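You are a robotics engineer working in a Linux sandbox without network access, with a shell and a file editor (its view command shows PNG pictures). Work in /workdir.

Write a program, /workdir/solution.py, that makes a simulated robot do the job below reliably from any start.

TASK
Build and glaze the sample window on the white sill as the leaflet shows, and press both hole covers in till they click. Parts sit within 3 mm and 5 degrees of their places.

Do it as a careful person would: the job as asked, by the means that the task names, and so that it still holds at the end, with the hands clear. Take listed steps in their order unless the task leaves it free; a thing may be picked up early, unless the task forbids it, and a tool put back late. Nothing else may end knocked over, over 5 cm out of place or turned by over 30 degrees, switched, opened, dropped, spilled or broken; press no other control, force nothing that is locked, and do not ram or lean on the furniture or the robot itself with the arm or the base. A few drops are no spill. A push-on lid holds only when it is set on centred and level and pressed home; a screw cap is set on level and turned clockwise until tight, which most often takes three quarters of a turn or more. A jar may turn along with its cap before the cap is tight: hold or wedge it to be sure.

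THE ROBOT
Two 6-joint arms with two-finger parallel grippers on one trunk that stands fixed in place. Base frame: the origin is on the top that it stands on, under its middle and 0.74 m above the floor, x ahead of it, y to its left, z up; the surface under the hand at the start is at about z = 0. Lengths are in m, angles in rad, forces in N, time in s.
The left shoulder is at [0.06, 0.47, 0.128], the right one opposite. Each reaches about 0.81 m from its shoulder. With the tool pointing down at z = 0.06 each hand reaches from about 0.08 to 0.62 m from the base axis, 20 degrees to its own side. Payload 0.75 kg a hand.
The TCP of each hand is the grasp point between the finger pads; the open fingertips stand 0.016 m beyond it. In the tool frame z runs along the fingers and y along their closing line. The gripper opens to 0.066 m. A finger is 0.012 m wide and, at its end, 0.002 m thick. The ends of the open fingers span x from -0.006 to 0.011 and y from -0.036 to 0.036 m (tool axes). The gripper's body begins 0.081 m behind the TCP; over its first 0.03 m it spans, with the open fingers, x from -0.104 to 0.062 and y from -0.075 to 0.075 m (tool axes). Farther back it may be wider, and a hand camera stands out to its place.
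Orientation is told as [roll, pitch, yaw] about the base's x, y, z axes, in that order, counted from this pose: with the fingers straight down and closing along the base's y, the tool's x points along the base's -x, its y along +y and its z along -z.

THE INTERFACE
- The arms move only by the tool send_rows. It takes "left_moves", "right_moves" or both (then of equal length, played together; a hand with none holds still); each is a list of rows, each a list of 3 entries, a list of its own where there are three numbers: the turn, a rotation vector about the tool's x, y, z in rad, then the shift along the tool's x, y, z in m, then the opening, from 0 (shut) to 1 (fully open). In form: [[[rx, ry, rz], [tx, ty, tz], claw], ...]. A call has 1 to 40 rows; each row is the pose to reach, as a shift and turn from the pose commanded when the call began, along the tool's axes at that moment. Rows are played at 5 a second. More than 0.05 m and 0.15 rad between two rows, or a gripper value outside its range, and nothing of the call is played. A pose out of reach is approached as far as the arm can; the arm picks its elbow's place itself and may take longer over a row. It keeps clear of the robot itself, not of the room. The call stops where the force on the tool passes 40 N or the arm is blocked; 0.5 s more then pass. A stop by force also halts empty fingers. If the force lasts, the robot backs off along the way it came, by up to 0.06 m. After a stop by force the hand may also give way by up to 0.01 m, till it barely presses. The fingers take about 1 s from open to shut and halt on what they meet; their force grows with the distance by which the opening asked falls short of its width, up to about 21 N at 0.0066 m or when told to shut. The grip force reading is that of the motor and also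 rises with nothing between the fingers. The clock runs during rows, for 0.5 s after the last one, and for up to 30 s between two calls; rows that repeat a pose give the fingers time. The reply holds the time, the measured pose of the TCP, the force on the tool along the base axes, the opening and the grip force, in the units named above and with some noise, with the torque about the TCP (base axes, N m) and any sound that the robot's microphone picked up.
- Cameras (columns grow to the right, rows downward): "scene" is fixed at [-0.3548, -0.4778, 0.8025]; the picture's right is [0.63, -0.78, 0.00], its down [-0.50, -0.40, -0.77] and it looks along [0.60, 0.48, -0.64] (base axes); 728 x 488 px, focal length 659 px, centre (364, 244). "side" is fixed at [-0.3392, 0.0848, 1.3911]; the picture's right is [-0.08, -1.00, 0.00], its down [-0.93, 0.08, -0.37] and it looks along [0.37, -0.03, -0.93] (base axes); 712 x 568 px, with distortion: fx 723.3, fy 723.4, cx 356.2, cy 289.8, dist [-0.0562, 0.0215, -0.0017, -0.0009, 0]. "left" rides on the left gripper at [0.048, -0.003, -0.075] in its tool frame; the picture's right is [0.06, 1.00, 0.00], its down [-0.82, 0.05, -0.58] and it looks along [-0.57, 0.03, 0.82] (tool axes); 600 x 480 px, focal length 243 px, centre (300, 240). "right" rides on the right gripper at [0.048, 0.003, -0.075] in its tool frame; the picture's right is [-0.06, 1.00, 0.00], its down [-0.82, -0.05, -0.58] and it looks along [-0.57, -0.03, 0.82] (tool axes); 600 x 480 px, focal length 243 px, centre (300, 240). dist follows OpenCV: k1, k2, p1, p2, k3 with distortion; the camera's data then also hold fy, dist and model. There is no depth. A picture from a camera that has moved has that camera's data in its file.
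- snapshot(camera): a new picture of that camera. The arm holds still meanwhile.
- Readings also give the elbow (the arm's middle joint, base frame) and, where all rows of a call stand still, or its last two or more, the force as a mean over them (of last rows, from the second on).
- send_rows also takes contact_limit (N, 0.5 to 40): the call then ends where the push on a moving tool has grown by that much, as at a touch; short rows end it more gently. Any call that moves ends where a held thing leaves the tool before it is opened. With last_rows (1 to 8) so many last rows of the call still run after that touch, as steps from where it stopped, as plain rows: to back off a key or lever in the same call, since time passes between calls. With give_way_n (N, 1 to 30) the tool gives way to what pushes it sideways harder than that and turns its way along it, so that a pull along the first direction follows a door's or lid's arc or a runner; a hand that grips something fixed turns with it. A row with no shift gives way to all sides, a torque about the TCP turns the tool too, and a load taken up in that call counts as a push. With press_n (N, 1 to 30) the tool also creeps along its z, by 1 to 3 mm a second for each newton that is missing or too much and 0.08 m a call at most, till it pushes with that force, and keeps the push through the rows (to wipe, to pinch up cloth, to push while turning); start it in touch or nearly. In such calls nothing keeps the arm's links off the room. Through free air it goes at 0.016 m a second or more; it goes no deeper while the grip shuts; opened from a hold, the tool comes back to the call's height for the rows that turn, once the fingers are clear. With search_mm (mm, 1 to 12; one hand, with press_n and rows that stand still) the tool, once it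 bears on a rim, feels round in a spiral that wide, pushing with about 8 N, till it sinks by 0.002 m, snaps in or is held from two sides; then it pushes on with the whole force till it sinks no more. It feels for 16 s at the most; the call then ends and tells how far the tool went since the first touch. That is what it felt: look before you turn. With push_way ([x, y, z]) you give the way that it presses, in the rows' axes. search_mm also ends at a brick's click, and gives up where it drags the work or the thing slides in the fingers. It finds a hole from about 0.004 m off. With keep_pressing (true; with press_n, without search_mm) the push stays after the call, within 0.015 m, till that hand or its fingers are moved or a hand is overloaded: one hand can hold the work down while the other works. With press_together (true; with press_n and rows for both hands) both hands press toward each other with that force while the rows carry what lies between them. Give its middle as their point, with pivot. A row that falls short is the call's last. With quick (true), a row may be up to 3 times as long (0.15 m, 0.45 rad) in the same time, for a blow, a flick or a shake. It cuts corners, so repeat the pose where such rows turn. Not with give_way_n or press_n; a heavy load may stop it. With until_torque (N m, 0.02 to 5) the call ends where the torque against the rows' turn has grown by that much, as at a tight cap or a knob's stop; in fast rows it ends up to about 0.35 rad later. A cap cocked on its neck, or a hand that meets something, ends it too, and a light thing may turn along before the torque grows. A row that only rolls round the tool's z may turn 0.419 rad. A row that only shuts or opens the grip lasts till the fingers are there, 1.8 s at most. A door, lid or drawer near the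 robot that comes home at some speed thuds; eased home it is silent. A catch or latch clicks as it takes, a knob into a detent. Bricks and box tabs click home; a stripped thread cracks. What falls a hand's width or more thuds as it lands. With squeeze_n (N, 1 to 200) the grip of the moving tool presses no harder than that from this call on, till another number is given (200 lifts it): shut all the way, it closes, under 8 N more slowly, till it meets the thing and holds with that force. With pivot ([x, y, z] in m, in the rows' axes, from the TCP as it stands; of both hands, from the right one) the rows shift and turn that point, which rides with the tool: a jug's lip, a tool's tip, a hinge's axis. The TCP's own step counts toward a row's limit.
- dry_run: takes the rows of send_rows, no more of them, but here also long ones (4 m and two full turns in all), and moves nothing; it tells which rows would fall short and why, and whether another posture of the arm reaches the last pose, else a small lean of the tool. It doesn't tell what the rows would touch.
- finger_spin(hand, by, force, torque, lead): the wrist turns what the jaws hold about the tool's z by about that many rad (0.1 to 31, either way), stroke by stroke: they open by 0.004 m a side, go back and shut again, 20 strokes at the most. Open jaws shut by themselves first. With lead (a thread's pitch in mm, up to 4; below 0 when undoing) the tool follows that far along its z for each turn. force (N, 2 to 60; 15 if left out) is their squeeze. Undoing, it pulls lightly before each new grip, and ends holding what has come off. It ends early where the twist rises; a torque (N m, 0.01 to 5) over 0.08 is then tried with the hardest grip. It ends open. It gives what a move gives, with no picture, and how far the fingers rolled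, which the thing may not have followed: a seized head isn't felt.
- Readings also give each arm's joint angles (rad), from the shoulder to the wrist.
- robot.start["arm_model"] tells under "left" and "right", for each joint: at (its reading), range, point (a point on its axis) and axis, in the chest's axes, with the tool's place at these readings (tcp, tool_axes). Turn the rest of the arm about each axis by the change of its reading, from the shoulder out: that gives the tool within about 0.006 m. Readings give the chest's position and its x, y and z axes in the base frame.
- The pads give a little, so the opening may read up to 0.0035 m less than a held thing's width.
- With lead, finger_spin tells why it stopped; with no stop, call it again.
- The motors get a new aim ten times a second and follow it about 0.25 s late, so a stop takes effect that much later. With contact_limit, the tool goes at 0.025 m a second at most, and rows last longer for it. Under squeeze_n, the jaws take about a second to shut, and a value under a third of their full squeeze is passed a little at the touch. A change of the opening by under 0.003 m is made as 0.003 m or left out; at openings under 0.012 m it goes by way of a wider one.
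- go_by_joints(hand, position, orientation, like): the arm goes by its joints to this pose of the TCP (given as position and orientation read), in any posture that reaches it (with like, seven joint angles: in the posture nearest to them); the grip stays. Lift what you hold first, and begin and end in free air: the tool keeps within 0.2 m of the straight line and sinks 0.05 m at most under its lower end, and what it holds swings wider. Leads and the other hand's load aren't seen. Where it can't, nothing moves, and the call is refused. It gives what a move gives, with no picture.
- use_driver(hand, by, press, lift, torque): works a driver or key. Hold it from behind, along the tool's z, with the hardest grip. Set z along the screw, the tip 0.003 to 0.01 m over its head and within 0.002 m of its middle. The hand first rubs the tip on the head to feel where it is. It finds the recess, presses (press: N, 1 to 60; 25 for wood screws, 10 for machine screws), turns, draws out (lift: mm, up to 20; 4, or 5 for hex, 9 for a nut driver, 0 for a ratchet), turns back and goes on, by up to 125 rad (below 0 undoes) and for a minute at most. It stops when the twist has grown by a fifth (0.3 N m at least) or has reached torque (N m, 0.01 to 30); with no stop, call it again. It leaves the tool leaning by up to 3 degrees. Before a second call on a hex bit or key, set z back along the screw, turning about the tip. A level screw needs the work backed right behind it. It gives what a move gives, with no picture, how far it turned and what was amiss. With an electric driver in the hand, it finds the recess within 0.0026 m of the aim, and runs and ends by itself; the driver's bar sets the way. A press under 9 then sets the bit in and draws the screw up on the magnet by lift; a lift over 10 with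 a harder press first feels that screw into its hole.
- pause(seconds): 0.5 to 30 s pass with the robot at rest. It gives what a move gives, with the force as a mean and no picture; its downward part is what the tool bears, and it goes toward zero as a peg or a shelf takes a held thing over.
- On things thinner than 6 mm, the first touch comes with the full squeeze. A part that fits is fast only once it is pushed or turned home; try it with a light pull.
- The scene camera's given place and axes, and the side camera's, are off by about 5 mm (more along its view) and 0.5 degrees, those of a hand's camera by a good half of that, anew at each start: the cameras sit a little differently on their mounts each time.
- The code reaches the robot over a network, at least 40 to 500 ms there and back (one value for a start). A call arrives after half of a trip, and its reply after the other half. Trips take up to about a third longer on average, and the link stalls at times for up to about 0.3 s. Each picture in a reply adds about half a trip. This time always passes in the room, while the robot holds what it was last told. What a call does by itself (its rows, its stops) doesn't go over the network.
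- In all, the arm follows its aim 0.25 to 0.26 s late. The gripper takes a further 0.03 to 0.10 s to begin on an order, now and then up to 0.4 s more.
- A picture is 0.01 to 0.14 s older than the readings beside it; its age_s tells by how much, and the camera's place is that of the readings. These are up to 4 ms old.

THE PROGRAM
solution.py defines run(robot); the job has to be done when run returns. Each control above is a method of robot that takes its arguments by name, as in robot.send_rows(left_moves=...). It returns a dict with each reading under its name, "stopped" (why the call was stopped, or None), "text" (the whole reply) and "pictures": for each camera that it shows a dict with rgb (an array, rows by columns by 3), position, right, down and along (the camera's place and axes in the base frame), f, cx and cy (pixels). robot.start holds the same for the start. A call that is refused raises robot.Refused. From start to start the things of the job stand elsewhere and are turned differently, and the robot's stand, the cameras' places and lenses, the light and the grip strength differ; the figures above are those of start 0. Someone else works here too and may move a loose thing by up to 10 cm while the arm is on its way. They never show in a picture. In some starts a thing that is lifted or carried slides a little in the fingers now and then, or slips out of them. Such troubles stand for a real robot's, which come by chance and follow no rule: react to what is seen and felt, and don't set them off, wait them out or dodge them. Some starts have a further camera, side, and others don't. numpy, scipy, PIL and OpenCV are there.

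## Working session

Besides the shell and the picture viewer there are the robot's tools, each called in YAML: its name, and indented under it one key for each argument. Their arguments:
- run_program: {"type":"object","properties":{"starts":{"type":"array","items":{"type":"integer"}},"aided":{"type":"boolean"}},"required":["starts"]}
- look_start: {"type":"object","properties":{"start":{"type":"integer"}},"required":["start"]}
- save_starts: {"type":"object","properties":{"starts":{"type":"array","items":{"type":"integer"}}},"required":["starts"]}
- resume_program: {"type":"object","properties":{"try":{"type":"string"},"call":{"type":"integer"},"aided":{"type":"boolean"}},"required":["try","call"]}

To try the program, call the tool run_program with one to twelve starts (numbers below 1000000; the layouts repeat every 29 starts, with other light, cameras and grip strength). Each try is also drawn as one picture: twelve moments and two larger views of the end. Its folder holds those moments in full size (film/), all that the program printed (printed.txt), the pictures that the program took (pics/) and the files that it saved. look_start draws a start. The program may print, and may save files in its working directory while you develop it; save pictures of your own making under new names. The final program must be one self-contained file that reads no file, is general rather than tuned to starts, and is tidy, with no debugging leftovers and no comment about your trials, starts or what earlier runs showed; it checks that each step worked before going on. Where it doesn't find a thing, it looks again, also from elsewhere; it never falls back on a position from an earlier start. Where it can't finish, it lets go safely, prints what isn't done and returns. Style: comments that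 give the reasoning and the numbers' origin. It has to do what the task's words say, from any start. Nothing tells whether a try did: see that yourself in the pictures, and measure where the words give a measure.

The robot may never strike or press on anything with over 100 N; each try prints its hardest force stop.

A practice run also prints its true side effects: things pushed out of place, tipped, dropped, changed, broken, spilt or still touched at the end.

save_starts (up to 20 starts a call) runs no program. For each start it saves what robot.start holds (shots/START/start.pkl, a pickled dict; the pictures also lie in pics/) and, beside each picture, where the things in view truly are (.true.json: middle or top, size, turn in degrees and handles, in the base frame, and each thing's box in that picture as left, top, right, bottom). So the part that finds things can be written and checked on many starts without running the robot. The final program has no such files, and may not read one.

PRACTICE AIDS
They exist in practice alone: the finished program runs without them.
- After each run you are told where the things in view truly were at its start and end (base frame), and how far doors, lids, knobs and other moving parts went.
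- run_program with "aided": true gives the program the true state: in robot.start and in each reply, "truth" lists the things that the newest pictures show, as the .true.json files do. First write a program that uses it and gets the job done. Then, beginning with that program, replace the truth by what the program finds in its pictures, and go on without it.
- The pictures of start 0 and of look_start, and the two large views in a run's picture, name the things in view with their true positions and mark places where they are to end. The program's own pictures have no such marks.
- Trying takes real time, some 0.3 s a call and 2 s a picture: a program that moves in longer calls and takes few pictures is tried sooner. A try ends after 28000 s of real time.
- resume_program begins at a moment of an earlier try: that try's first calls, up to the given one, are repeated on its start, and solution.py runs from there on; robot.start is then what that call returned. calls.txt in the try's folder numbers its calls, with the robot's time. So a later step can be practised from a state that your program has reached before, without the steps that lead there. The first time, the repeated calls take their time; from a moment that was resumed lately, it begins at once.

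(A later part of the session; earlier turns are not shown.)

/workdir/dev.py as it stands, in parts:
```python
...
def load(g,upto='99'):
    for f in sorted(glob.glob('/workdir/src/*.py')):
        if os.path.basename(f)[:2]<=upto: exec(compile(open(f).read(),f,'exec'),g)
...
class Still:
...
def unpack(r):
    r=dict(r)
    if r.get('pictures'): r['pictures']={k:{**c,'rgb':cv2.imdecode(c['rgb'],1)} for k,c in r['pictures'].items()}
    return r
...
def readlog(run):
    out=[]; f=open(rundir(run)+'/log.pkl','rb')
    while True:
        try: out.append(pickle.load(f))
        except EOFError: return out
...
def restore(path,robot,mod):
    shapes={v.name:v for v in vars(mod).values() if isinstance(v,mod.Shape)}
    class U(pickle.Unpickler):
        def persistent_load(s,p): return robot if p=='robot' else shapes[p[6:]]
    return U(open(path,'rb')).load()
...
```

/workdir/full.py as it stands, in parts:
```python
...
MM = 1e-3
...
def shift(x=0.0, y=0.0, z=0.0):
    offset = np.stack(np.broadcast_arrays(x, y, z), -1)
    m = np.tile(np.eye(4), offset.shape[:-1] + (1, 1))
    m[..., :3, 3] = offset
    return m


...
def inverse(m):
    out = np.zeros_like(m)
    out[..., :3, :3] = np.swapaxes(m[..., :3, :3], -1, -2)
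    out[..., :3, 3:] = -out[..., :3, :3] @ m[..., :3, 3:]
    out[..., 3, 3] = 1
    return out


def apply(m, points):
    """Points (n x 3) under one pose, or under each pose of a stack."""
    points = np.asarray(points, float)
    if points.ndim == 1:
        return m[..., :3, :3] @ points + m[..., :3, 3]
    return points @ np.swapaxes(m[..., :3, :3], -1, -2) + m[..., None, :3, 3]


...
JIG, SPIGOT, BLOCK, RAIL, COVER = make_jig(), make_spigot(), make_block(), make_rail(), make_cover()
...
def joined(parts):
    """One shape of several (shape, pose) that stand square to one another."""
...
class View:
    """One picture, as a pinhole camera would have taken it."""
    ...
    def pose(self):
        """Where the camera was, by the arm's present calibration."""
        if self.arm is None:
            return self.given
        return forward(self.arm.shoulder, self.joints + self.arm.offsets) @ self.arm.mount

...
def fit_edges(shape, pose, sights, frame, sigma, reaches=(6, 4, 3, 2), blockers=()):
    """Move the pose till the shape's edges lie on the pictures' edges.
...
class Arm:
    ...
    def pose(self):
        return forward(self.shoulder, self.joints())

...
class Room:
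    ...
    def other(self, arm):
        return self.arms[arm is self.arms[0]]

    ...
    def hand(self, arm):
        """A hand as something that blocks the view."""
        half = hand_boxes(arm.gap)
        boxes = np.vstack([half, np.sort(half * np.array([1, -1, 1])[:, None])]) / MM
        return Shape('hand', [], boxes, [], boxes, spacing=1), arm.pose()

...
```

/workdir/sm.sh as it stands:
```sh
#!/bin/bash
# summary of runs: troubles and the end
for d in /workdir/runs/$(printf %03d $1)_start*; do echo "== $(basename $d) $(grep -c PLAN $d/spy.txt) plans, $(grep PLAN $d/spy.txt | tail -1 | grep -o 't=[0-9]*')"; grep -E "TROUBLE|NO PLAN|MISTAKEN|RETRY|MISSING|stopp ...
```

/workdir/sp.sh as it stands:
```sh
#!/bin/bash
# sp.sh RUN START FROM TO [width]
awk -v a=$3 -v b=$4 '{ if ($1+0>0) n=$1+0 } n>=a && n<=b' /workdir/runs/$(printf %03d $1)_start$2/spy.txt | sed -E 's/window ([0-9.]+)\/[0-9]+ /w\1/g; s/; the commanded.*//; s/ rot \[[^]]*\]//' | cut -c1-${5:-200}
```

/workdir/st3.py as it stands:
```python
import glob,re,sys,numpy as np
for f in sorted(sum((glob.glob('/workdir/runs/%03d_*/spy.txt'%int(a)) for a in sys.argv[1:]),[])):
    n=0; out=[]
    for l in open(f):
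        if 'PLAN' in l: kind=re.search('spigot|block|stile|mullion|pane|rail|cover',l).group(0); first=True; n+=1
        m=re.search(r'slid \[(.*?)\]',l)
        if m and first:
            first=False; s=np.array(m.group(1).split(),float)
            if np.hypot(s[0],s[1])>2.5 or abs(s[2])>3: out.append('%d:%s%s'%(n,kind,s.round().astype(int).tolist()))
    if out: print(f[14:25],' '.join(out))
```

View /workdir/runs/042_start128/film.png

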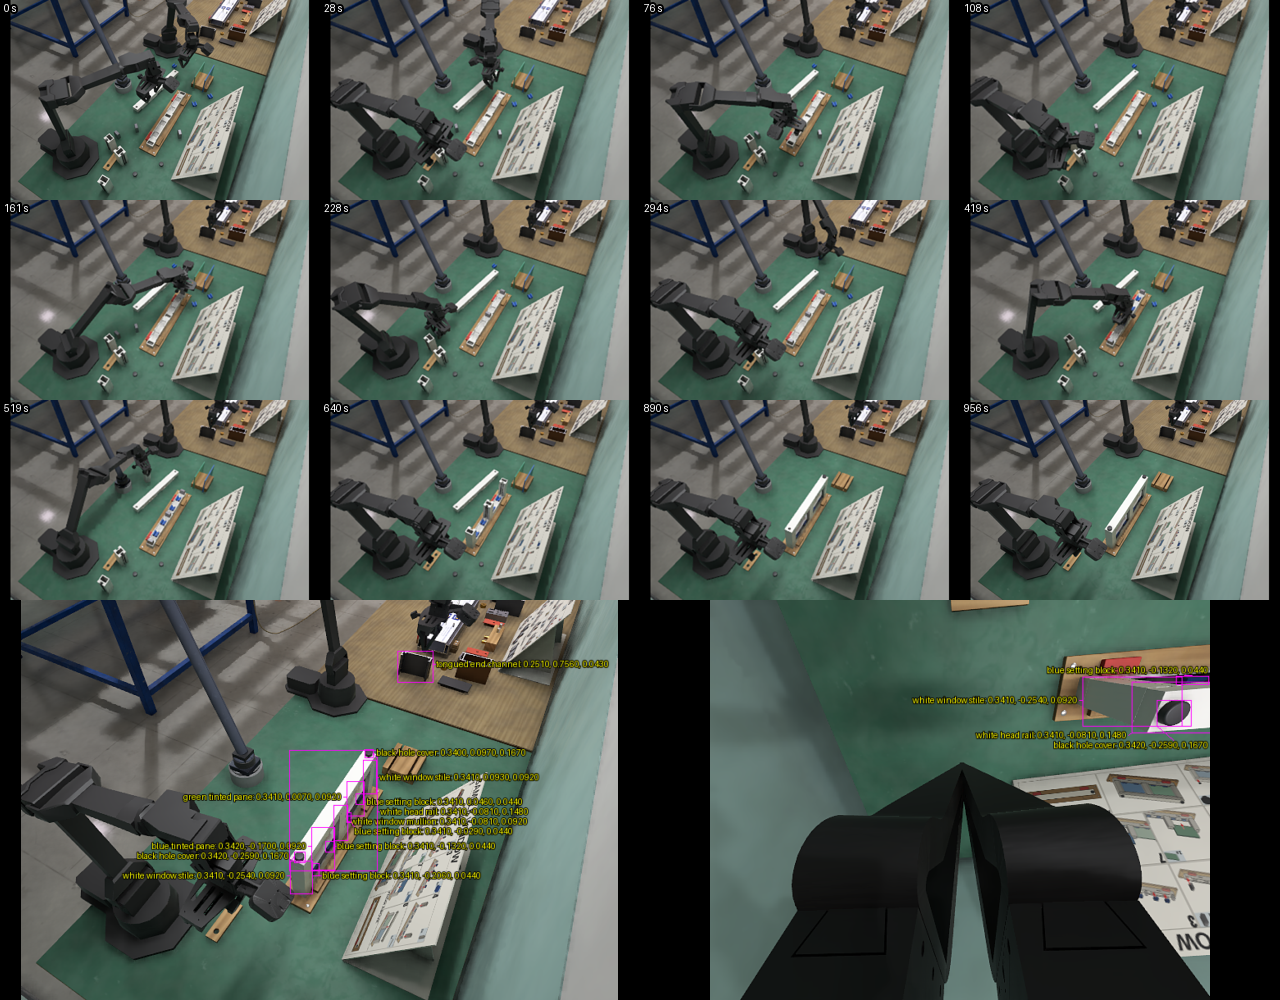

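```bash
cd /workdir; ./sm.sh 42 200 10; python st3.py 42; grep -l "tongued" -r shots --include=*.json | head; grep -ho '"name": "[^"]*"' -r shots --include=*.true.json | sort | uniq -c
```

```text
== 042_start115 17 plans, t=724
231 RETRY setting block 4 [0.3 -0.5 3.1 -0.1 0.3 -0.1]
== 042_start122 18 plans, t=802
250 RETRY setting block 3 [1.5 -0.1 5.3 -0.4 -1.0 -0.2]
== 042_start123 17 plans, t=719
== 042_start124 17 plans, t=698
427 RETRY head rail [-0.1 0.4 11.5 -0.3 -0.2 -0.4]
== 042_start125 16 plans, t=874
294 RETRY setting block 2 [1.0 -0.2 3.7 -0.1 -0.1 0.2]
== 042_start126 16 plans, t=690
210 RETRY setting block 4 [2.0 3.4 5.8 0.7 0.3 0.1]
== 042_start127 18 plans, t=886
503 RETRY left hole cover [2.0 -0.3 6.7 -1.0 -1.1 0.2]
510 RETRY left hole cover [1.5 -1.0 6.7 -0.7 -0.9 0.1]
517 RETRY left hole cover [1.8 -2.6 6.3 -0.7 -0.8 -0.1]
573 RETRY right hole cover [-0.4 0.3 3.9 0.6 -1.0 -0.1]
580 RETRY right hole cover [-1.8 -0.4 4.0 0.4 -0.8 -0.5]
587 RETRY right hole cover [-0.6 0.3 3.9 0.1 -0.8 -0.4]
594 RETRY right hole cover [-0.6 0.0 3.8 0.4 -0.7 -0.4]
601 RETRY right hole cover [-0.8 0.7 4.1 0.2 -0.9 -0.5]
608 RETRY right hole cover [-1.2 -2.1 3.9 0.2 -0.6 -0.3]
== 042_start128 20 plans, t=852
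72 RETRY left spigot [0.9 -0.5 19.1 -0.1 -0.2 -0.1]
79 RETRY left spigot [1.3 -0.0 19.8 0.1 -0.1 0.2]
86 RETRY left spigot [0.1 3.9 20.9 0.9 -0.4 -0.4]
195 TROUBLE the setting block is not where it was
481 RETRY green pane [-1.2 4.9 89.4 0.4 0.6 -0.0]
== 042_start129 19 plans, t=791
145 TROUBLE the setting block is not where it was
235 RETRY setting block 4 [2.7 0.6 5.3 -0.0 -0.7 -0.0]
242 RETRY setting block 4 [2.2 0.6 5.0 -0.1 -0.8 0.4]
249 RETRY setting block 4 [2.3 2.6 5.5 0.3 -0.2 0.4]
== 042_start130 17 plans, t=788
== 042_start131 18 plans, t=776
114 RETRY middle spigot [0.8 -0.2 18.3 -2.2 0.0 -0.2]
198 TROUBLE the setting block is not where it was
== 042_start132 18 plans, t=859
82 TROUBLE the spigot is not where it was
042_start11 2:spigot[0, 3, 1] 13:pane[-1, 5, 1] 14:rail[-3, 2, 0]
042_start12 14:pane[-2, 6, 0]
042_start12 13:pane[-3, 4, 0] 14:pane[-2, 2, 0]
042_start12 14:rail[-2, 1, 0]
042_start12 13:pane[-1, 3, 0]
042_start12 4:block[-1, 2, 4] 12:pane[-1, 4, 0]
042_start12 14:pane[-4, 4, 0]
042_start12 16:pane[-3, 1, -1]
042_start12 4:spigot[0, 14, 0] 14:pane[-4, 0, -1] 15:pane[-1, 6, 0]
042_start13 15:rail[-3, 1, 0]
042_start13 11:stile[0, 4, -3] 13:pane[1, 2, 0]
    232 "name": "black hole cover"
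    464 "name": "blue setting block"
    116 "name": "blue tinted pane"
    348 "name": "frame spigot"
    116 "name": "green tinted pane"
    116 "name": "leaflet"
    116 "name": "white head rail"
    116 "name": "white window mullion"
    232 "name": "white window stile"
```

```bash
cd /workdir && ./sp.sh 42 127 484 640 230 | grep -v " dz .*Fz [-0-9]* *$" 
```

```text
  486 seated w0.92[-0.0 0.2 -2.2] w0.80[-0.4 -0.0 -0.4] head r 0.81/533 [-0.5 -0.7 0.1 -0.1 -0.4 0.1] 
  truth [0.341, -0.08, 0.148] yaw -90.0 tilt 0 [0.129, 0.166]
486 PLAN left hole cover left from [ 126. -163.    8.] tilt -22/-23 w 21 pad [0.0 0.0 14.0] cost 1.0 direct (0s, t=755)
  487 r to [ 343. -448.  293.]  
  488 l to [ 120. -151.   79.]  
  489 _loose hole c 0.92/24 [-0.1 1.9 0.1 -0.0 -0.0 0.0] 
  493 _loose hole c 0.85/42 [0.1 0.1 0.4 -0.0 -0.0 -0.2] 
  495 grip 0.0 -> 19.4 moved [-0.0 -0.6 -0.1] 
  497 l to [336.  97. 220.]  
  498 held w0.78[-0.7 0.4 0.2] hole c 0.86/28 [0.3 -0.1 -0.2 0.0 -0.2 0.0] slid [0.2 -0.3 -0.2] AT [-2.8 -1.0 36.4 -0.4 0.3 -0.6] TRUE [-2 -1 35] t1
498 INTRUSION 2.3
  500 held w0.77[-0.5 0.6 0.2] hole c 0.79/25 [0.0 -0.0 -0.1 -0.0 -0.2 0.0] slid [0.0 -0.1 -0.2] AT [-0.8 -1.4 19.9 -0.2 -0.1 0.1] TRUE [ 0 -1 19] t0
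  502 l stir miss [1.7 -0.5 7.4] Fz 4  
  503 held w0.76[-0.7 0.4 0.4] hole c 0.80/26 [-0.1 0.0 0.0 -0.0 -0.3 0.0] slid [-0.0 0.1 -0.3] AT [2.0 -0.3 6.7 -1.0 -1.1 0.2] TRUE [2 0 6] t1
503 RETRY left hole cover [2.0 -0.3 6.7 -1.0 -1.1 0.2]
  505 held w0.78[-0.7 -0.0 0.4] hole c 0.73/23 [-0.1 0.0 0.1 0.0 -0.2 -0.0] slid [-0.0 0.1 -0.2] AT [1.7 1.1 24.0 -0.7 -0.9 0.4] TRUE [ 2  1 23] t1
505 INTRUSION 2.2
  507 held w0.78[-0.7 0.5 0.5] hole c 0.79/25 [-0.0 0.0 0.0 -0.0 -0.2 0.0] slid [-0.0 0.0 -0.2] AT [-0.1 -1.0 17.8 -0.1 -0.1 -0.1] TRUE [ 0 -1 17] t1
  509 l stir miss [1.6 -1.0 7.1] Fz 5  
  510 held w0.78[-0.4 0.5 0.3] hole c 0.80/25 [-0.1 0.0 0.1 -0.0 -0.3 -0.0] slid [-0.1 0.1 -0.3] AT [1.5 -1.0 6.7 -0.7 -0.9 0.1] TRUE [ 2 -1  6] t1
510 RETRY left hole cover [1.5 -1.0 6.7 -0.7 -0.9 0.1]
  512 held w0.78[-0.7 0.2 0.6] hole c 0.75/24 [-0.1 0.0 0.1 -0.0 -0.2 0.0] slid [-0.0 0.1 -0.2] AT [1.9 0.2 25.5 -0.9 -1.0 0.2] TRUE [ 2  0 25] t1
512 INTRUSION 1.9
  514 held w0.77[-0.7 0.4 0.5] hole c 0.75/24 [-0.1 0.0 0.1 -0.0 -0.2 0.0] slid [-0.1 0.1 -0.2] AT [1.9 0.2 18.8 -0.2 -0.3 0.2] TRUE [ 3  1 18] t2
  516 l stir miss [0.6 -2.1 6.7] Fz 5  
  517 held w0.80[-0.4 0.5 0.4] hole c 0.87/27 [-0.0 0.0 0.0 0.0 -0.3 0.0] slid [-0.0 0.0 -0.3] AT [1.9 -2.6 6.3 -0.7 -0.8 -0.1] TRUE [ 2 -2  6] t1
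517 RETRY left hole cover [1.8 -2.6 6.3 -0.7 -0.8 -0.1]
  519 held w0.79[-0.7 0.6 0.5] hole c 0.76/24 [-0.1 0.0 0.1 -0.0 -0.2 0.0] slid [-0.1 0.1 -0.2] AT [1.5 -2.5 25.4 -0.5 -1.0 -0.0] TRUE [ 1 -2 26] t1
519 INTRUSION 1.7
  521 held w0.79[-0.5 0.3 0.4] hole c 0.79/25 [-0.1 0.0 0.1 -0.0 -0.2 0.0] slid [-0.1 0.1 -0.2] AT [-1.8 -0.6 19.0 -0.3 -0.3 -0.1] TRUE [-2  0 19] t2
  523 l stir miss [-0.2 -0.0 1.5] Fz 3  
  524 held w0.77[-0.4 0.3 0.1] hole c 0.99/26 [0.0 -0.0 0.0 -0.0 -0.0 0.0] slid [0.0 -0.0 -0.0] AT [-1.8 0.4 1.3 -0.0 -0.1 -0.1] TRUE [-2  1  1] t2
  526 held w0.76[-0.4 0.5 0.2] hole c 0.99/26 [0.0 0.0 -0.0 -0.0 0.0 0.0] slid [0.0 -0.0 0.0] AT [-1.4 -0.2 0.8 -0.2 -0.2 -0.2] TRUE [-1  0  0] t2
  528 grip 32.4 -> 32.5 moved [-0.3 -0.3 0.1] 
  530 seated w0.80[-0.4 0.6 -0.1] hole c 0.95/23 [-0.3 -0.5 0.4 -0.0 -0.1 -0.0] 
  532 grip 0.0 -> 0.0 moved [0.5 -0.0 0.8] 
  540 l dz -14.9 miss [3.9 -0.4 14.5] Fz 22 heard=snap 
  truth [0.341, 0.098, 0.168] yaw 51.0 tilt 0 [0.16, 0.176]
556 PLAN right hole cover right from [ 159. -557.    8.] tilt 15/15 w 21 pad [0.0 0.0 14.0] cost 0.8 direct (4s, t=886)
  557 l to [342. 452. 290.]  
  558 r to [ 179. -562.   68.]  
  559 _loose hole c 0.95/27 [1.2 1.2 -0.2 0.0 0.0 -0.2] 
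  563 _loose hole c 0.81/34 [0.1 -0.5 0.1 -0.0 0.0 1.1] 
  565 grip 0.0 -> 19.4 moved [-0.2 0.2 -0.5] 
  567 r to [ 346. -265.  218.]  
  568 held w0.72[-0.1 -0.4 -0.3] hole c 0.85/21 [-0.2 0.1 0.5 -0.0 -0.1 0.0] slid [-0.3 0.4 -0.1] AT [3.6 -6.8 34.5 -1.2 -0.5 0.1] TRUE [ 4 -8 35] t1
  570 held w0.75[-1.7 -0.3 0.1] hole c 0.94/24 [-0.1 -0.1 0.6 0.0 -0.2 0.0] slid [-0.3 0.6 -0.2] AT [2.1 0.6 18.5 -0.2 0.2 -0.4] TRUE [ 0  0 20] t0
  572 r stir miss [0.3 0.6 5.0] Fz 4  
  573 held w0.70[-0.9 -0.1 0.4] hole c 0.92/23 [-0.0 -0.1 0.3 0.0 -0.1 0.0] slid [-0.1 0.2 -0.1] AT [-0.4 0.3 3.9 0.6 -1.0 -0.1] TRUE [-2  0  6] t1
573 RETRY right hole cover [-0.4 0.3 3.9 0.6 -1.0 -0.1]
  575 held w0.77[-0.2 -0.4 -0.4] hole c 0.97/24 [-0.0 -0.1 0.1 0.0 -0.0 0.0] slid [-0.1 0.1 -0.0] AT [-0.5 1.2 26.7 0.7 -1.2 0.2] TRUE [-1  0 28] t1
  577 held w0.81[-1.6 -0.3 1.4] hole c 0.97/24 [-0.0 -0.1 0.1 0.0 -0.0 0.0] slid [-0.0 0.1 -0.0] AT [1.5 0.3 18.3 -0.0 0.3 0.3] TRUE [ 0 -1 21] t0
  579 r stir miss [-0.9 -0.2 3.2] Fz 2  
  580 held w0.71[-0.6 -0.1 0.1] hole c 0.95/24 [-0.0 -0.1 0.0 0.0 -0.0 0.0] slid [-0.0 0.0 -0.0] AT [-1.8 -0.4 4.0 0.4 -0.8 -0.5] TRUE [-3 -1  6] t1
580 RETRY right hole cover [-1.8 -0.4 4.0 0.4 -0.8 -0.5]
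  582 held w0.75[-0.6 -0.1 0.3] hole c 0.97/24 [-0.0 -0.1 0.0 0.0 -0.0 0.0] slid [-0.0 0.0 -0.0] AT [-2.3 -0.3 24.6 0.5 -0.8 -0.8] TRUE [-3 -1 27] t1
  584 held w0.78[-1.7 -0.4 1.6] hole c 0.96/24 [-0.0 -0.1 0.0 0.0 -0.0 0.0] slid [-0.0 0.0 -0.0] AT [2.2 1.2 17.7 -0.0 0.2 0.6] TRUE [ 0  1 21] t0
  586 r stir miss [-0.4 0.1 3.0] Fz 0  
  587 held w0.72[-0.0 -0.2 0.3] hole c 0.94/24 [0.0 -0.1 -0.0 0.0 0.0 0.0] slid [0.0 -0.0 0.0] AT [-0.6 0.3 3.9 0.1 -0.8 -0.4] TRUE [-1  0  6] t1
587 RETRY right hole cover [-0.6 0.3 3.9 0.1 -0.8 -0.4]
  589 held w0.79[-0.4 -0.2 -0.2] hole c 0.98/24 [0.0 -0.1 -0.0 0.0 -0.0 0.0] slid [0.0 -0.0 -0.0] AT [-1.8 -0.6 27.3 0.3 -0.6 -0.3] TRUE [-3 -2 29] t0
  591 held w0.72[-0.2 -0.2 -0.2] hole c 0.97/24 [0.0 -0.1 -0.0 0.0 -0.0 0.0] slid [0.0 -0.0 -0.0] AT [-1.2 -0.2 19.7 -0.0 -0.2 0.0] TRUE [-1 -1 21] t0
  593 r stir miss [0.8 0.5 4.7] Fz 4  
  594 held w0.73[-0.2 -0.1 0.2] hole c 0.94/24 [0.0 -0.1 -0.0 0.0 0.0 -0.0] slid [0.0 -0.0 0.0] AT [-0.6 0.0 3.8 0.4 -0.7 -0.4] TRUE [-1 -1  6] t0
594 RETRY right hole cover [-0.6 0.0 3.8 0.4 -0.7 -0.4]
  596 held w0.76[-0.2 -0.2 -0.2] hole c 0.97/24 [0.0 -0.1 0.0 0.0 -0.0 0.0] slid [-0.0 0.0 -0.0] AT [-0.3 0.4 25.2 0.4 -0.7 -0.3] TRUE [-1  0 28] t0
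  598 held w0.81[-1.3 -0.3 1.6] hole c 0.96/24 [-0.0 -0.1 0.0 0.0 -0.0 0.0] slid [-0.0 0.0 -0.0] AT [1.7 1.4 16.8 -0.2 0.4 -0.1] TRUE [ 0  1 20] t0
  600 r stir miss [0.6 -0.5 2.9] Fz 6  
  601 held w0.72[-0.2 -0.3 -0.1] hole c 0.95/24 [0.0 -0.1 -0.1 0.0 0.0 -0.0] slid [0.0 -0.1 0.0] AT [-0.8 0.7 4.1 0.2 -0.9 -0.5] TRUE [-1  0  6] t0
601 RETRY right hole cover [-0.8 0.7 4.1 0.2 -0.9 -0.5]
  603 held w0.78[-0.1 -0.1 -0.6] hole c 0.97/24 [-0.0 -0.1 0.0 0.0 -0.0 0.0] slid [-0.0 0.0 -0.0] AT [-1.4 0.3 26.7 0.2 -0.8 -0.5] TRUE [-2  0 28] t0
  605 held w0.81[-1.5 -0.4 1.6] hole c 0.96/24 [0.0 -0.1 -0.0 0.0 -0.0 -0.0] slid [0.0 -0.0 -0.0] AT [1.9 0.4 17.8 -0.1 0.1 0.4] TRUE [ 0  0 20] t0
  607 r stir miss [-0.3 -0.8 2.9] Fz 0  
  608 held w0.73[-0.2 -0.2 0.1] hole c 0.93/23 [0.0 -0.1 -0.0 -0.0 -0.0 -0.0] slid [0.0 -0.0 -0.0] AT [-1.2 -2.1 3.9 0.2 -0.6 -0.3] TRUE [-1 -3  6] t0
608 RETRY right hole cover [-1.2 -2.1 3.9 0.2 -0.6 -0.3]
  610 held w0.77[0.3 -0.5 -0.2] hole c 0.97/24 [0.0 -0.1 0.0 0.0 -0.0 0.0] slid [0.0 0.0 -0.0] AT [-1.4 -1.8 24.3 0.2 -0.7 -0.0] TRUE [-2 -3 27] t0
  612 held w0.87[0.8 -0.4 -0.5] hole c 0.95/24 [0.0 -0.1 -0.0 0.0 -0.0 -0.0] slid [0.0 -0.0 -0.0] AT [2.7 -0.4 19.0 -0.0 -0.3 -0.0] TRUE [ 4 -1 20] t1
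  614 r stir miss [-1.6 -0.4 0.3] Fz -3  
  615 held w0.88[0.0 -0.2 0.9] hole c 0.92/23 [0.0 -0.1 0.1 0.0 -0.0 -0.0] slid [-0.0 0.1 -0.0] AT [2.0 0.2 -1.6 -0.1 0.2 0.2] TRUE [ 2 -1  1] t1
  617 held w0.89[0.3 -0.2 0.5] hole c 0.92/23 [-0.0 -0.1 0.1 0.0 -0.0 -0.0] slid [-0.0 0.1 -0.0] AT [2.4 0.3 -1.3 -0.2 -0.0 -0.1] TRUE [3 0 1] t1
  619 grip 32.4 -> 32.5 moved [0.1 -0.3 -0.0] 
  621 seated w0.93[1.5 0.0 0.4] hole c 0.97/22 [0.4 -0.0 -1.5 0.0 0.0 -0.0] 
  623 grip 0.0 -> 0.0 moved [0.2 -0.2 0.4] 
  631 r dz -14.4 miss [0.3 -0.4 13.5] Fz 27 heard=snap 
  truth [0.342, -0.258, 0.168] yaw -157.0 tilt 0 [0.16, 0.176]
  633 r to [ 341. -448.  291.]  
```

```bash
cd /workdir && sed -n '/^def fit_edges/,/^def best_fit/p' src/30_vision.py; grep -n "RAIL" src/20_shapes.py; sed -n '/^def joined/,/^$/p' src/20_shapes.py; sed -n '/^def rail/,/^RAIL/p' src/20_shapes.py
```

```text
def fit_edges(shape, pose, sights, frame, sigma, reaches=(6, 4, 3, 2), blockers=()):
    """Move the pose till the shape's edges lie on the pictures' edges.

    sights are (view, camera pose). The pose is expected to be right to sigma, as a twist about
    frame. Each round searches reach pixels to both sides of every edge."""
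    prior = np.diag(1 / np.asarray(sigma, float) ** 2)
    held, twist = inverse(frame) @ pose, np.zeros(6)
    for reach in reaches:
        matches = []
        for view, camera in sights:
            points, uv, normals = edge_samples(view, camera, shape, pose, blockers)
            if len(points):
                steps, slope = cross_sections(view.tone, uv, normals, reach)
                offset, strength = best_peak(steps, np.sqrt((slope ** 2).mean(2)), reach)
                matches.append((view, inverse(camera), points, uv + offset[:, None] * normals, normals, strength))
        if not matches:
            return Fit(pose, np.zeros((6, 6)), [])
        strength = np.concatenate([m[5] for m in matches])
        for _ in range(4):
            moved = frame @ shift(*twist[:3])
            jacobian, misses = [], []
            for view, back, points, goal, normals, _ in matches:
                seen = apply(back @ pose, points)
                jacobian.append(twist_jacobian(view, back @ moved, seen, normals))
                misses.append(((view.project(seen) - goal) * normals).sum(1))
            jacobian, misses = np.vstack(jacobian), np.concatenate(misses)
            # Neighbouring samples err alike, so each counts as if it were good to reach / 2 pixels.
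            weight = np.minimum(strength / 12, 1) / (1 + (4 * misses / reach) ** 2) * (2 / reach) ** 2
            information = jacobian.T @ (jacobian * weight[:, None])
            twist = twist - np.linalg.solve(information + prior, jacobian.T @ (weight * misses) + prior @ twist)
            pose = frame @ from_twist(twist) @ held
    hits = np.minimum(strength / 8, 1) * np.exp(-0.5 * (misses / 0.7) ** 2)
    return Fit(pose, information, np.split(hits, np.cumsum([len(m[2]) for m in matches[:-1]], dtype=int)))


def best_fit(fits, enough=1.0):
168:RAIL_TOP, RAIL_SHOULDER, HOLE_X = 37.0, 15.0, 178.0
172:    size = (-190, 190, -18, 18, RAIL_SHOULDER, RAIL_TOP)
173:    edges = rectangle(*size[:4], RAIL_TOP) + uprights(*size)
176:        peg = (x - 8, x + 8, -14, 14, 5, RAIL_SHOULDER)
180:        edges += ring(circle(end * HOLE_X, 0, RAIL_TOP, 6.35, 12))
181:        edges.append(((end * 190, -18, RAIL_SHOULDER), (end * 190, 18, RAIL_SHOULDER)))
183:            lip = [(0, RAIL_SHOULDER), (23, RAIL_SHOULDER), (23, 7), (155, 7), (155, RAIL_SHOULDER),
184:                   (190, RAIL_SHOULDER)]
186:            solids.append(box(end * 23, end * 155, side, side * 0.22, 7, RAIL_SHOULDER + 1))
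187:    marks = (patch(WHITE, np.linspace(-160, 160, 9), (-14, 14), [RAIL_TOP])
188:             + patch(WHITE, (-186, 186), (-14, -10, 10, 14), [RAIL_TOP])
189:             + patch(TABLE, (-198, 198), (-12, 0, 12), [RAIL_TOP]))
244:JIG, SPIGOT, BLOCK, RAIL, COVER = make_jig(), make_spigot(), make_block(), make_rail(), make_cover()
def joined(parts):
    """One shape of several (shape, pose) that stand square to one another."""
    def moved(name):
        return np.vstack([np.sort(apply(pose, getattr(shape, name).transpose(0, 2, 1)), 1).transpose(0, 2, 1)
                          for shape, pose in parts]) / MM
```

```bash
cd /workdir && cat > u3.py <<'EOF'
# covers: where the held cover seems to be over its hole, by the whole window and by the rail alone
import sys,re,glob,os,dev,numpy as np,time,pickle
import full
from full import *
runs=[os.path.basename(d) for a in sys.argv[2:] for d in sorted(glob.glob('/workdir/runs/'+a))]
OUT=[]
for run in runs:
    d='/workdir/runs/'+run; L=dev.readlog(d); lines=open(d+'/spy.txt').readlines(); seq=None
    for l in lines:
        m=re.match(r'(\d+) PLAN (.*?) (left|right) from',l)
        if m:
            seq=None
            if 'cover' in m.group(2) and 'direct' in l:
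                n=max([int(f[-7:-4]) for f in glob.glob(d+'/s[0-9][0-9][0-9].pkl') if int(f[-7:-4])<=int(m.group(1))])
                job=dev.restore(d+'/s%03d.pkl'%n,dev.Still(dev.unpack(L[0][2])),full); place=[p for p in job.places if p.name==m.group(2)][0]
                arm=job.room.arms[m.group(3)=='right']; seq=[]; OUT.append((run,place.name,seq)); seat=job.survey.jig.pose@place.pose; near=apply(seat,[0,0,place.entry])
        m=re.match(r'\s+(\d+) held .* AT \[(.*?)\] TRUE \[(.*?)\]',l)
        if m and seq is not None:
            n=int(m.group(1)); at=np.array(m.group(2).split(),float)[:3]; tr=np.array(m.group(3).split(),float)
            r=dev.unpack(L[n][2]); assert L[n][0]=='snapshot'
            job.room.link.readings=r; view=View(r['pictures'][arm.side],arm); view.blockers=[job.room.hand(job.room.other(arm))]
            cover=shift(*at*MM)@seat
            built = joined([(JIG, np.eye(4))] + [(p.shape, p.pose) for p in job.places if p.thing])
            bl=[(COVER,cover)]
            f=fit_edges(built, job.survey.jig.pose, [(view, view.pose)], shift(*near),[3 * MM, 3 * MM, 2 * MM, 0.01, 0.01, 0.01], (8, 6, 4, 3, 2), bl)
            rail=[p for p in job.places if p.shape is RAIL][0]
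            res=[]
            for sig in ([2,2,.5,.002,.002,.01],[2,2,2,.01,.01,.01],[2,2,1,.005,.005,.01]):
                g=fit_edges(RAIL, f.pose@rail.pose, [(view, view.pose)], shift(*near),np.array(sig)*[MM,MM,MM,1,1,1], (8, 6, 4, 3, 2), bl)
                res.append(np.r_[(apply(g.pose@inverse(f.pose@rail.pose),near)-near)*1e3,g.merit])
            seq.append((n,at,tr,f.merit,np.array(res)))
pickle.dump(OUT,open(sys.argv[1],'wb'))
EOF
export OMP_NUM_THREADS=1; (timeout 550 python u3.py /tmp/u3a.pkl '040_*' '042_start12[2-6]' > /tmp/u3a.txt 2>&1 &) ; timeout 550 python u3.py /tmp/u3b.pkl '041_*' '042_start12[7-9]' '042_start1[13]*' 2>&1 | tail; sleep 8; cat /tmp/u3a.txt
cat > u4.py <<'EOF'
import pickle,numpy as np
np.set_printoptions(precision=1,suppress=True,linewidth=200)
O=pickle.load(open('/tmp/u3a.pkl','rb'))+pickle.load(open('/tmp/u3b.pkl','rb')); E=[]
for run,name,seq in O:
    if not seq or seq[-1][2][2]>2: continue
    hole=seq[-1][2]*[1,1,0]
    for n,at,tr,m,res in seq:
        if 14<at[2]<23:
            e=[at-(tr-hole)]+[at-r[:3]-(tr-hole) for r in res]; E.append(e)
            if np.abs(np.array(e)[:,:2]).max()>1.9: print(run,name[:5],n,'hole',hole[:2],*e,res[:,3].round(2)*100)
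E=np.array(E); np.set_printoptions(precision=2); print(len(E)); print(E.mean(0)); print(E.std(0))
EOF
python u4.py
```

```text
  File "/workdir/full.py", line 453, in __init__
    self.joints, self.gap = arm.joints_for_camera(self.given), arm.gap
                                                               ^^^^^^^
  File "/workdir/full.py", line 774, in gap
    return self.reading('finger_gap')
           ~~~~~~~~~~~~^^^^^^^^^^^^^^
  File "/workdir/full.py", line 770, in reading
    return self.link.readings[f'{self.side}_{name}']
           ~~~~~~~~~~~~~~~~~~^^^^^^^^^^^^^^^^^^^^^^^
KeyError: 'left_finger_gap'
Traceback (most recent call last):
  File "/workdir/u3.py", line 21, in <module>
    job.room.link.readings=r; view=View(r['pictures'][arm.side],arm); view.blockers=[job.room.hand(job.room.other(arm))]
                                   ~~~~^^^^^^^^^^^^^^^^^^^^^^^^^^^^^
  File "/workdir/full.py", line 453, in __init__
    self.joints, self.gap = arm.joints_for_camera(self.given), arm.gap
                                                               ^^^^^^^
  File "/workdir/full.py", line 774, in gap
    return self.reading('finger_gap')
           ~~~~~~~~~~~~^^^^^^^^^^^^^^
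  File "/workdir/full.py", line 770, in reading
    return self.link.readings[f'{self.side}_{name}']
           ~~~~~~~~~~~~~~~~~~^^^^^^^^^^^^^^^^^^^^^^^
KeyError: 'left_finger_gap'Traceback (most recent call last):
  File "/workdir/u4.py", line 3, in <module>
    O=pickle.load(open('/tmp/u3a.pkl','rb'))+pickle.load(open('/tmp/u3b.pkl','rb')); E=[]
                  ~~~~^^^^^^^^^^^^^^^^^^^^^
FileNotFoundError: [Errno 2] No such file or directory: '/tmp/u3a.pkl'
```

```bash
cd /workdir && sed -i "s/job.room.link.readings=r; view/job.room.link.readings=next(L[k][2] for k in range(n,-1,-1) if 'left_position' in L[k][2]); view/" u3.py && export OMP_NUM_THREADS=1; (timeout 550 python u3.py /tmp/u3a.pkl '040_*' '042_start12[2-6]' > /tmp/u3a.txt 2>&1 &) ; timeout 550 python u3.py /tmp/u3b.pkl '041_*' '042_start12[7-9]' '042_start1[13]*' 2>&1 | tail; sleep 8; cat /tmp/u3a.txt; python u4.py
```

```text
040_start104 left  556 hole [3. 0.] [ 1.7 -0.6  0.7] [ 2.  -0.7  0.8] [ 2.  -0.7  0.9] [ 2.  -0.7  0.8] [97. 97. 97.]
041_start110 left  512 hole [0. 0.] [ 2.  -0.9  0.2] [ 2.3 -1.   0.2] [ 2.3 -1.   0.2] [ 2.3 -1.   0.2] [91. 88. 91.]
041_start110 left  519 hole [0. 0.] [ 1.9 -0.8  0.6] [ 2.2 -0.9  0.4] [ 2.2 -0.9  0.5] [ 2.2 -0.9  0.4] [88. 85. 88.]
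041_start116 right 526 hole [0. 1.] [1.9 2.3 0.7] [2.4 2.3 0.7] [1.9 2.3 0. ] [2.2 2.3 0.6] [94. 77. 86.]
042_start127 left  500 hole [-1.  0.] [-1.8 -0.4  0.9] [-1.8 -0.4  0.9] [-1.9 -0.5  1.2] [-1.8 -0.5  1. ] [75. 76. 75.]
042_start127 left  514 hole [-1.  0.] [-2.1 -0.8  0.8] [-2.2 -0.3  0.9] [-2.2 -0.3  1. ] [-2.2 -0.3  1. ] [87. 87. 86.]
042_start127 right 570 hole [3. 0.] [ 5.1  0.6 -1.5] [ 5.3  0.7 -1.5] [ 5.3  0.7 -1. ] [ 5.3  0.7 -1.4] [82. 82. 82.]
042_start127 right 577 hole [3. 0.] [ 4.5  1.3 -2.7] [ 4.6  1.3 -2.7] [ 4.6  1.4 -2.7] [ 4.6  1.3 -2.7] [82. 82. 82.]
042_start127 right 584 hole [3. 0.] [ 5.2  0.2 -3.3] [ 5.3  0.2 -3.3] [ 5.3  0.3 -2.9] [ 5.3  0.2 -3.2] [84. 84. 84.]
042_start127 right 591 hole [3. 0.] [ 2.8  0.8 -1.3] [ 3.   1.1 -1.3] [ 2.9  0.9 -1.2] [ 2.8  1.  -1.3] [61. 79. 69.]
042_start127 right 598 hole [3. 0.] [ 4.7  0.4 -3.2] [ 4.8  0.4 -3.2] [ 4.8  0.4 -3.2] [ 4.8  0.4 -3.2] [86. 86. 86.]
042_start127 right 605 hole [3. 0.] [ 4.9  0.4 -2.2] [ 5.   0.4 -2.2] [ 5.   0.4 -2.2] [ 5.   0.4 -2.2] [85. 85. 85.]
84
[[ 0.66  0.01 -0.1 ]
 [ 0.71  0.06 -0.12]
 [ 0.71  0.05 -0.18]
 [ 0.7   0.05 -0.13]]
[[1.36 0.73 1.28]
 [1.42 0.77 1.29]
 [1.41 0.77 1.29]
 [1.41 0.77 1.29]]
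```

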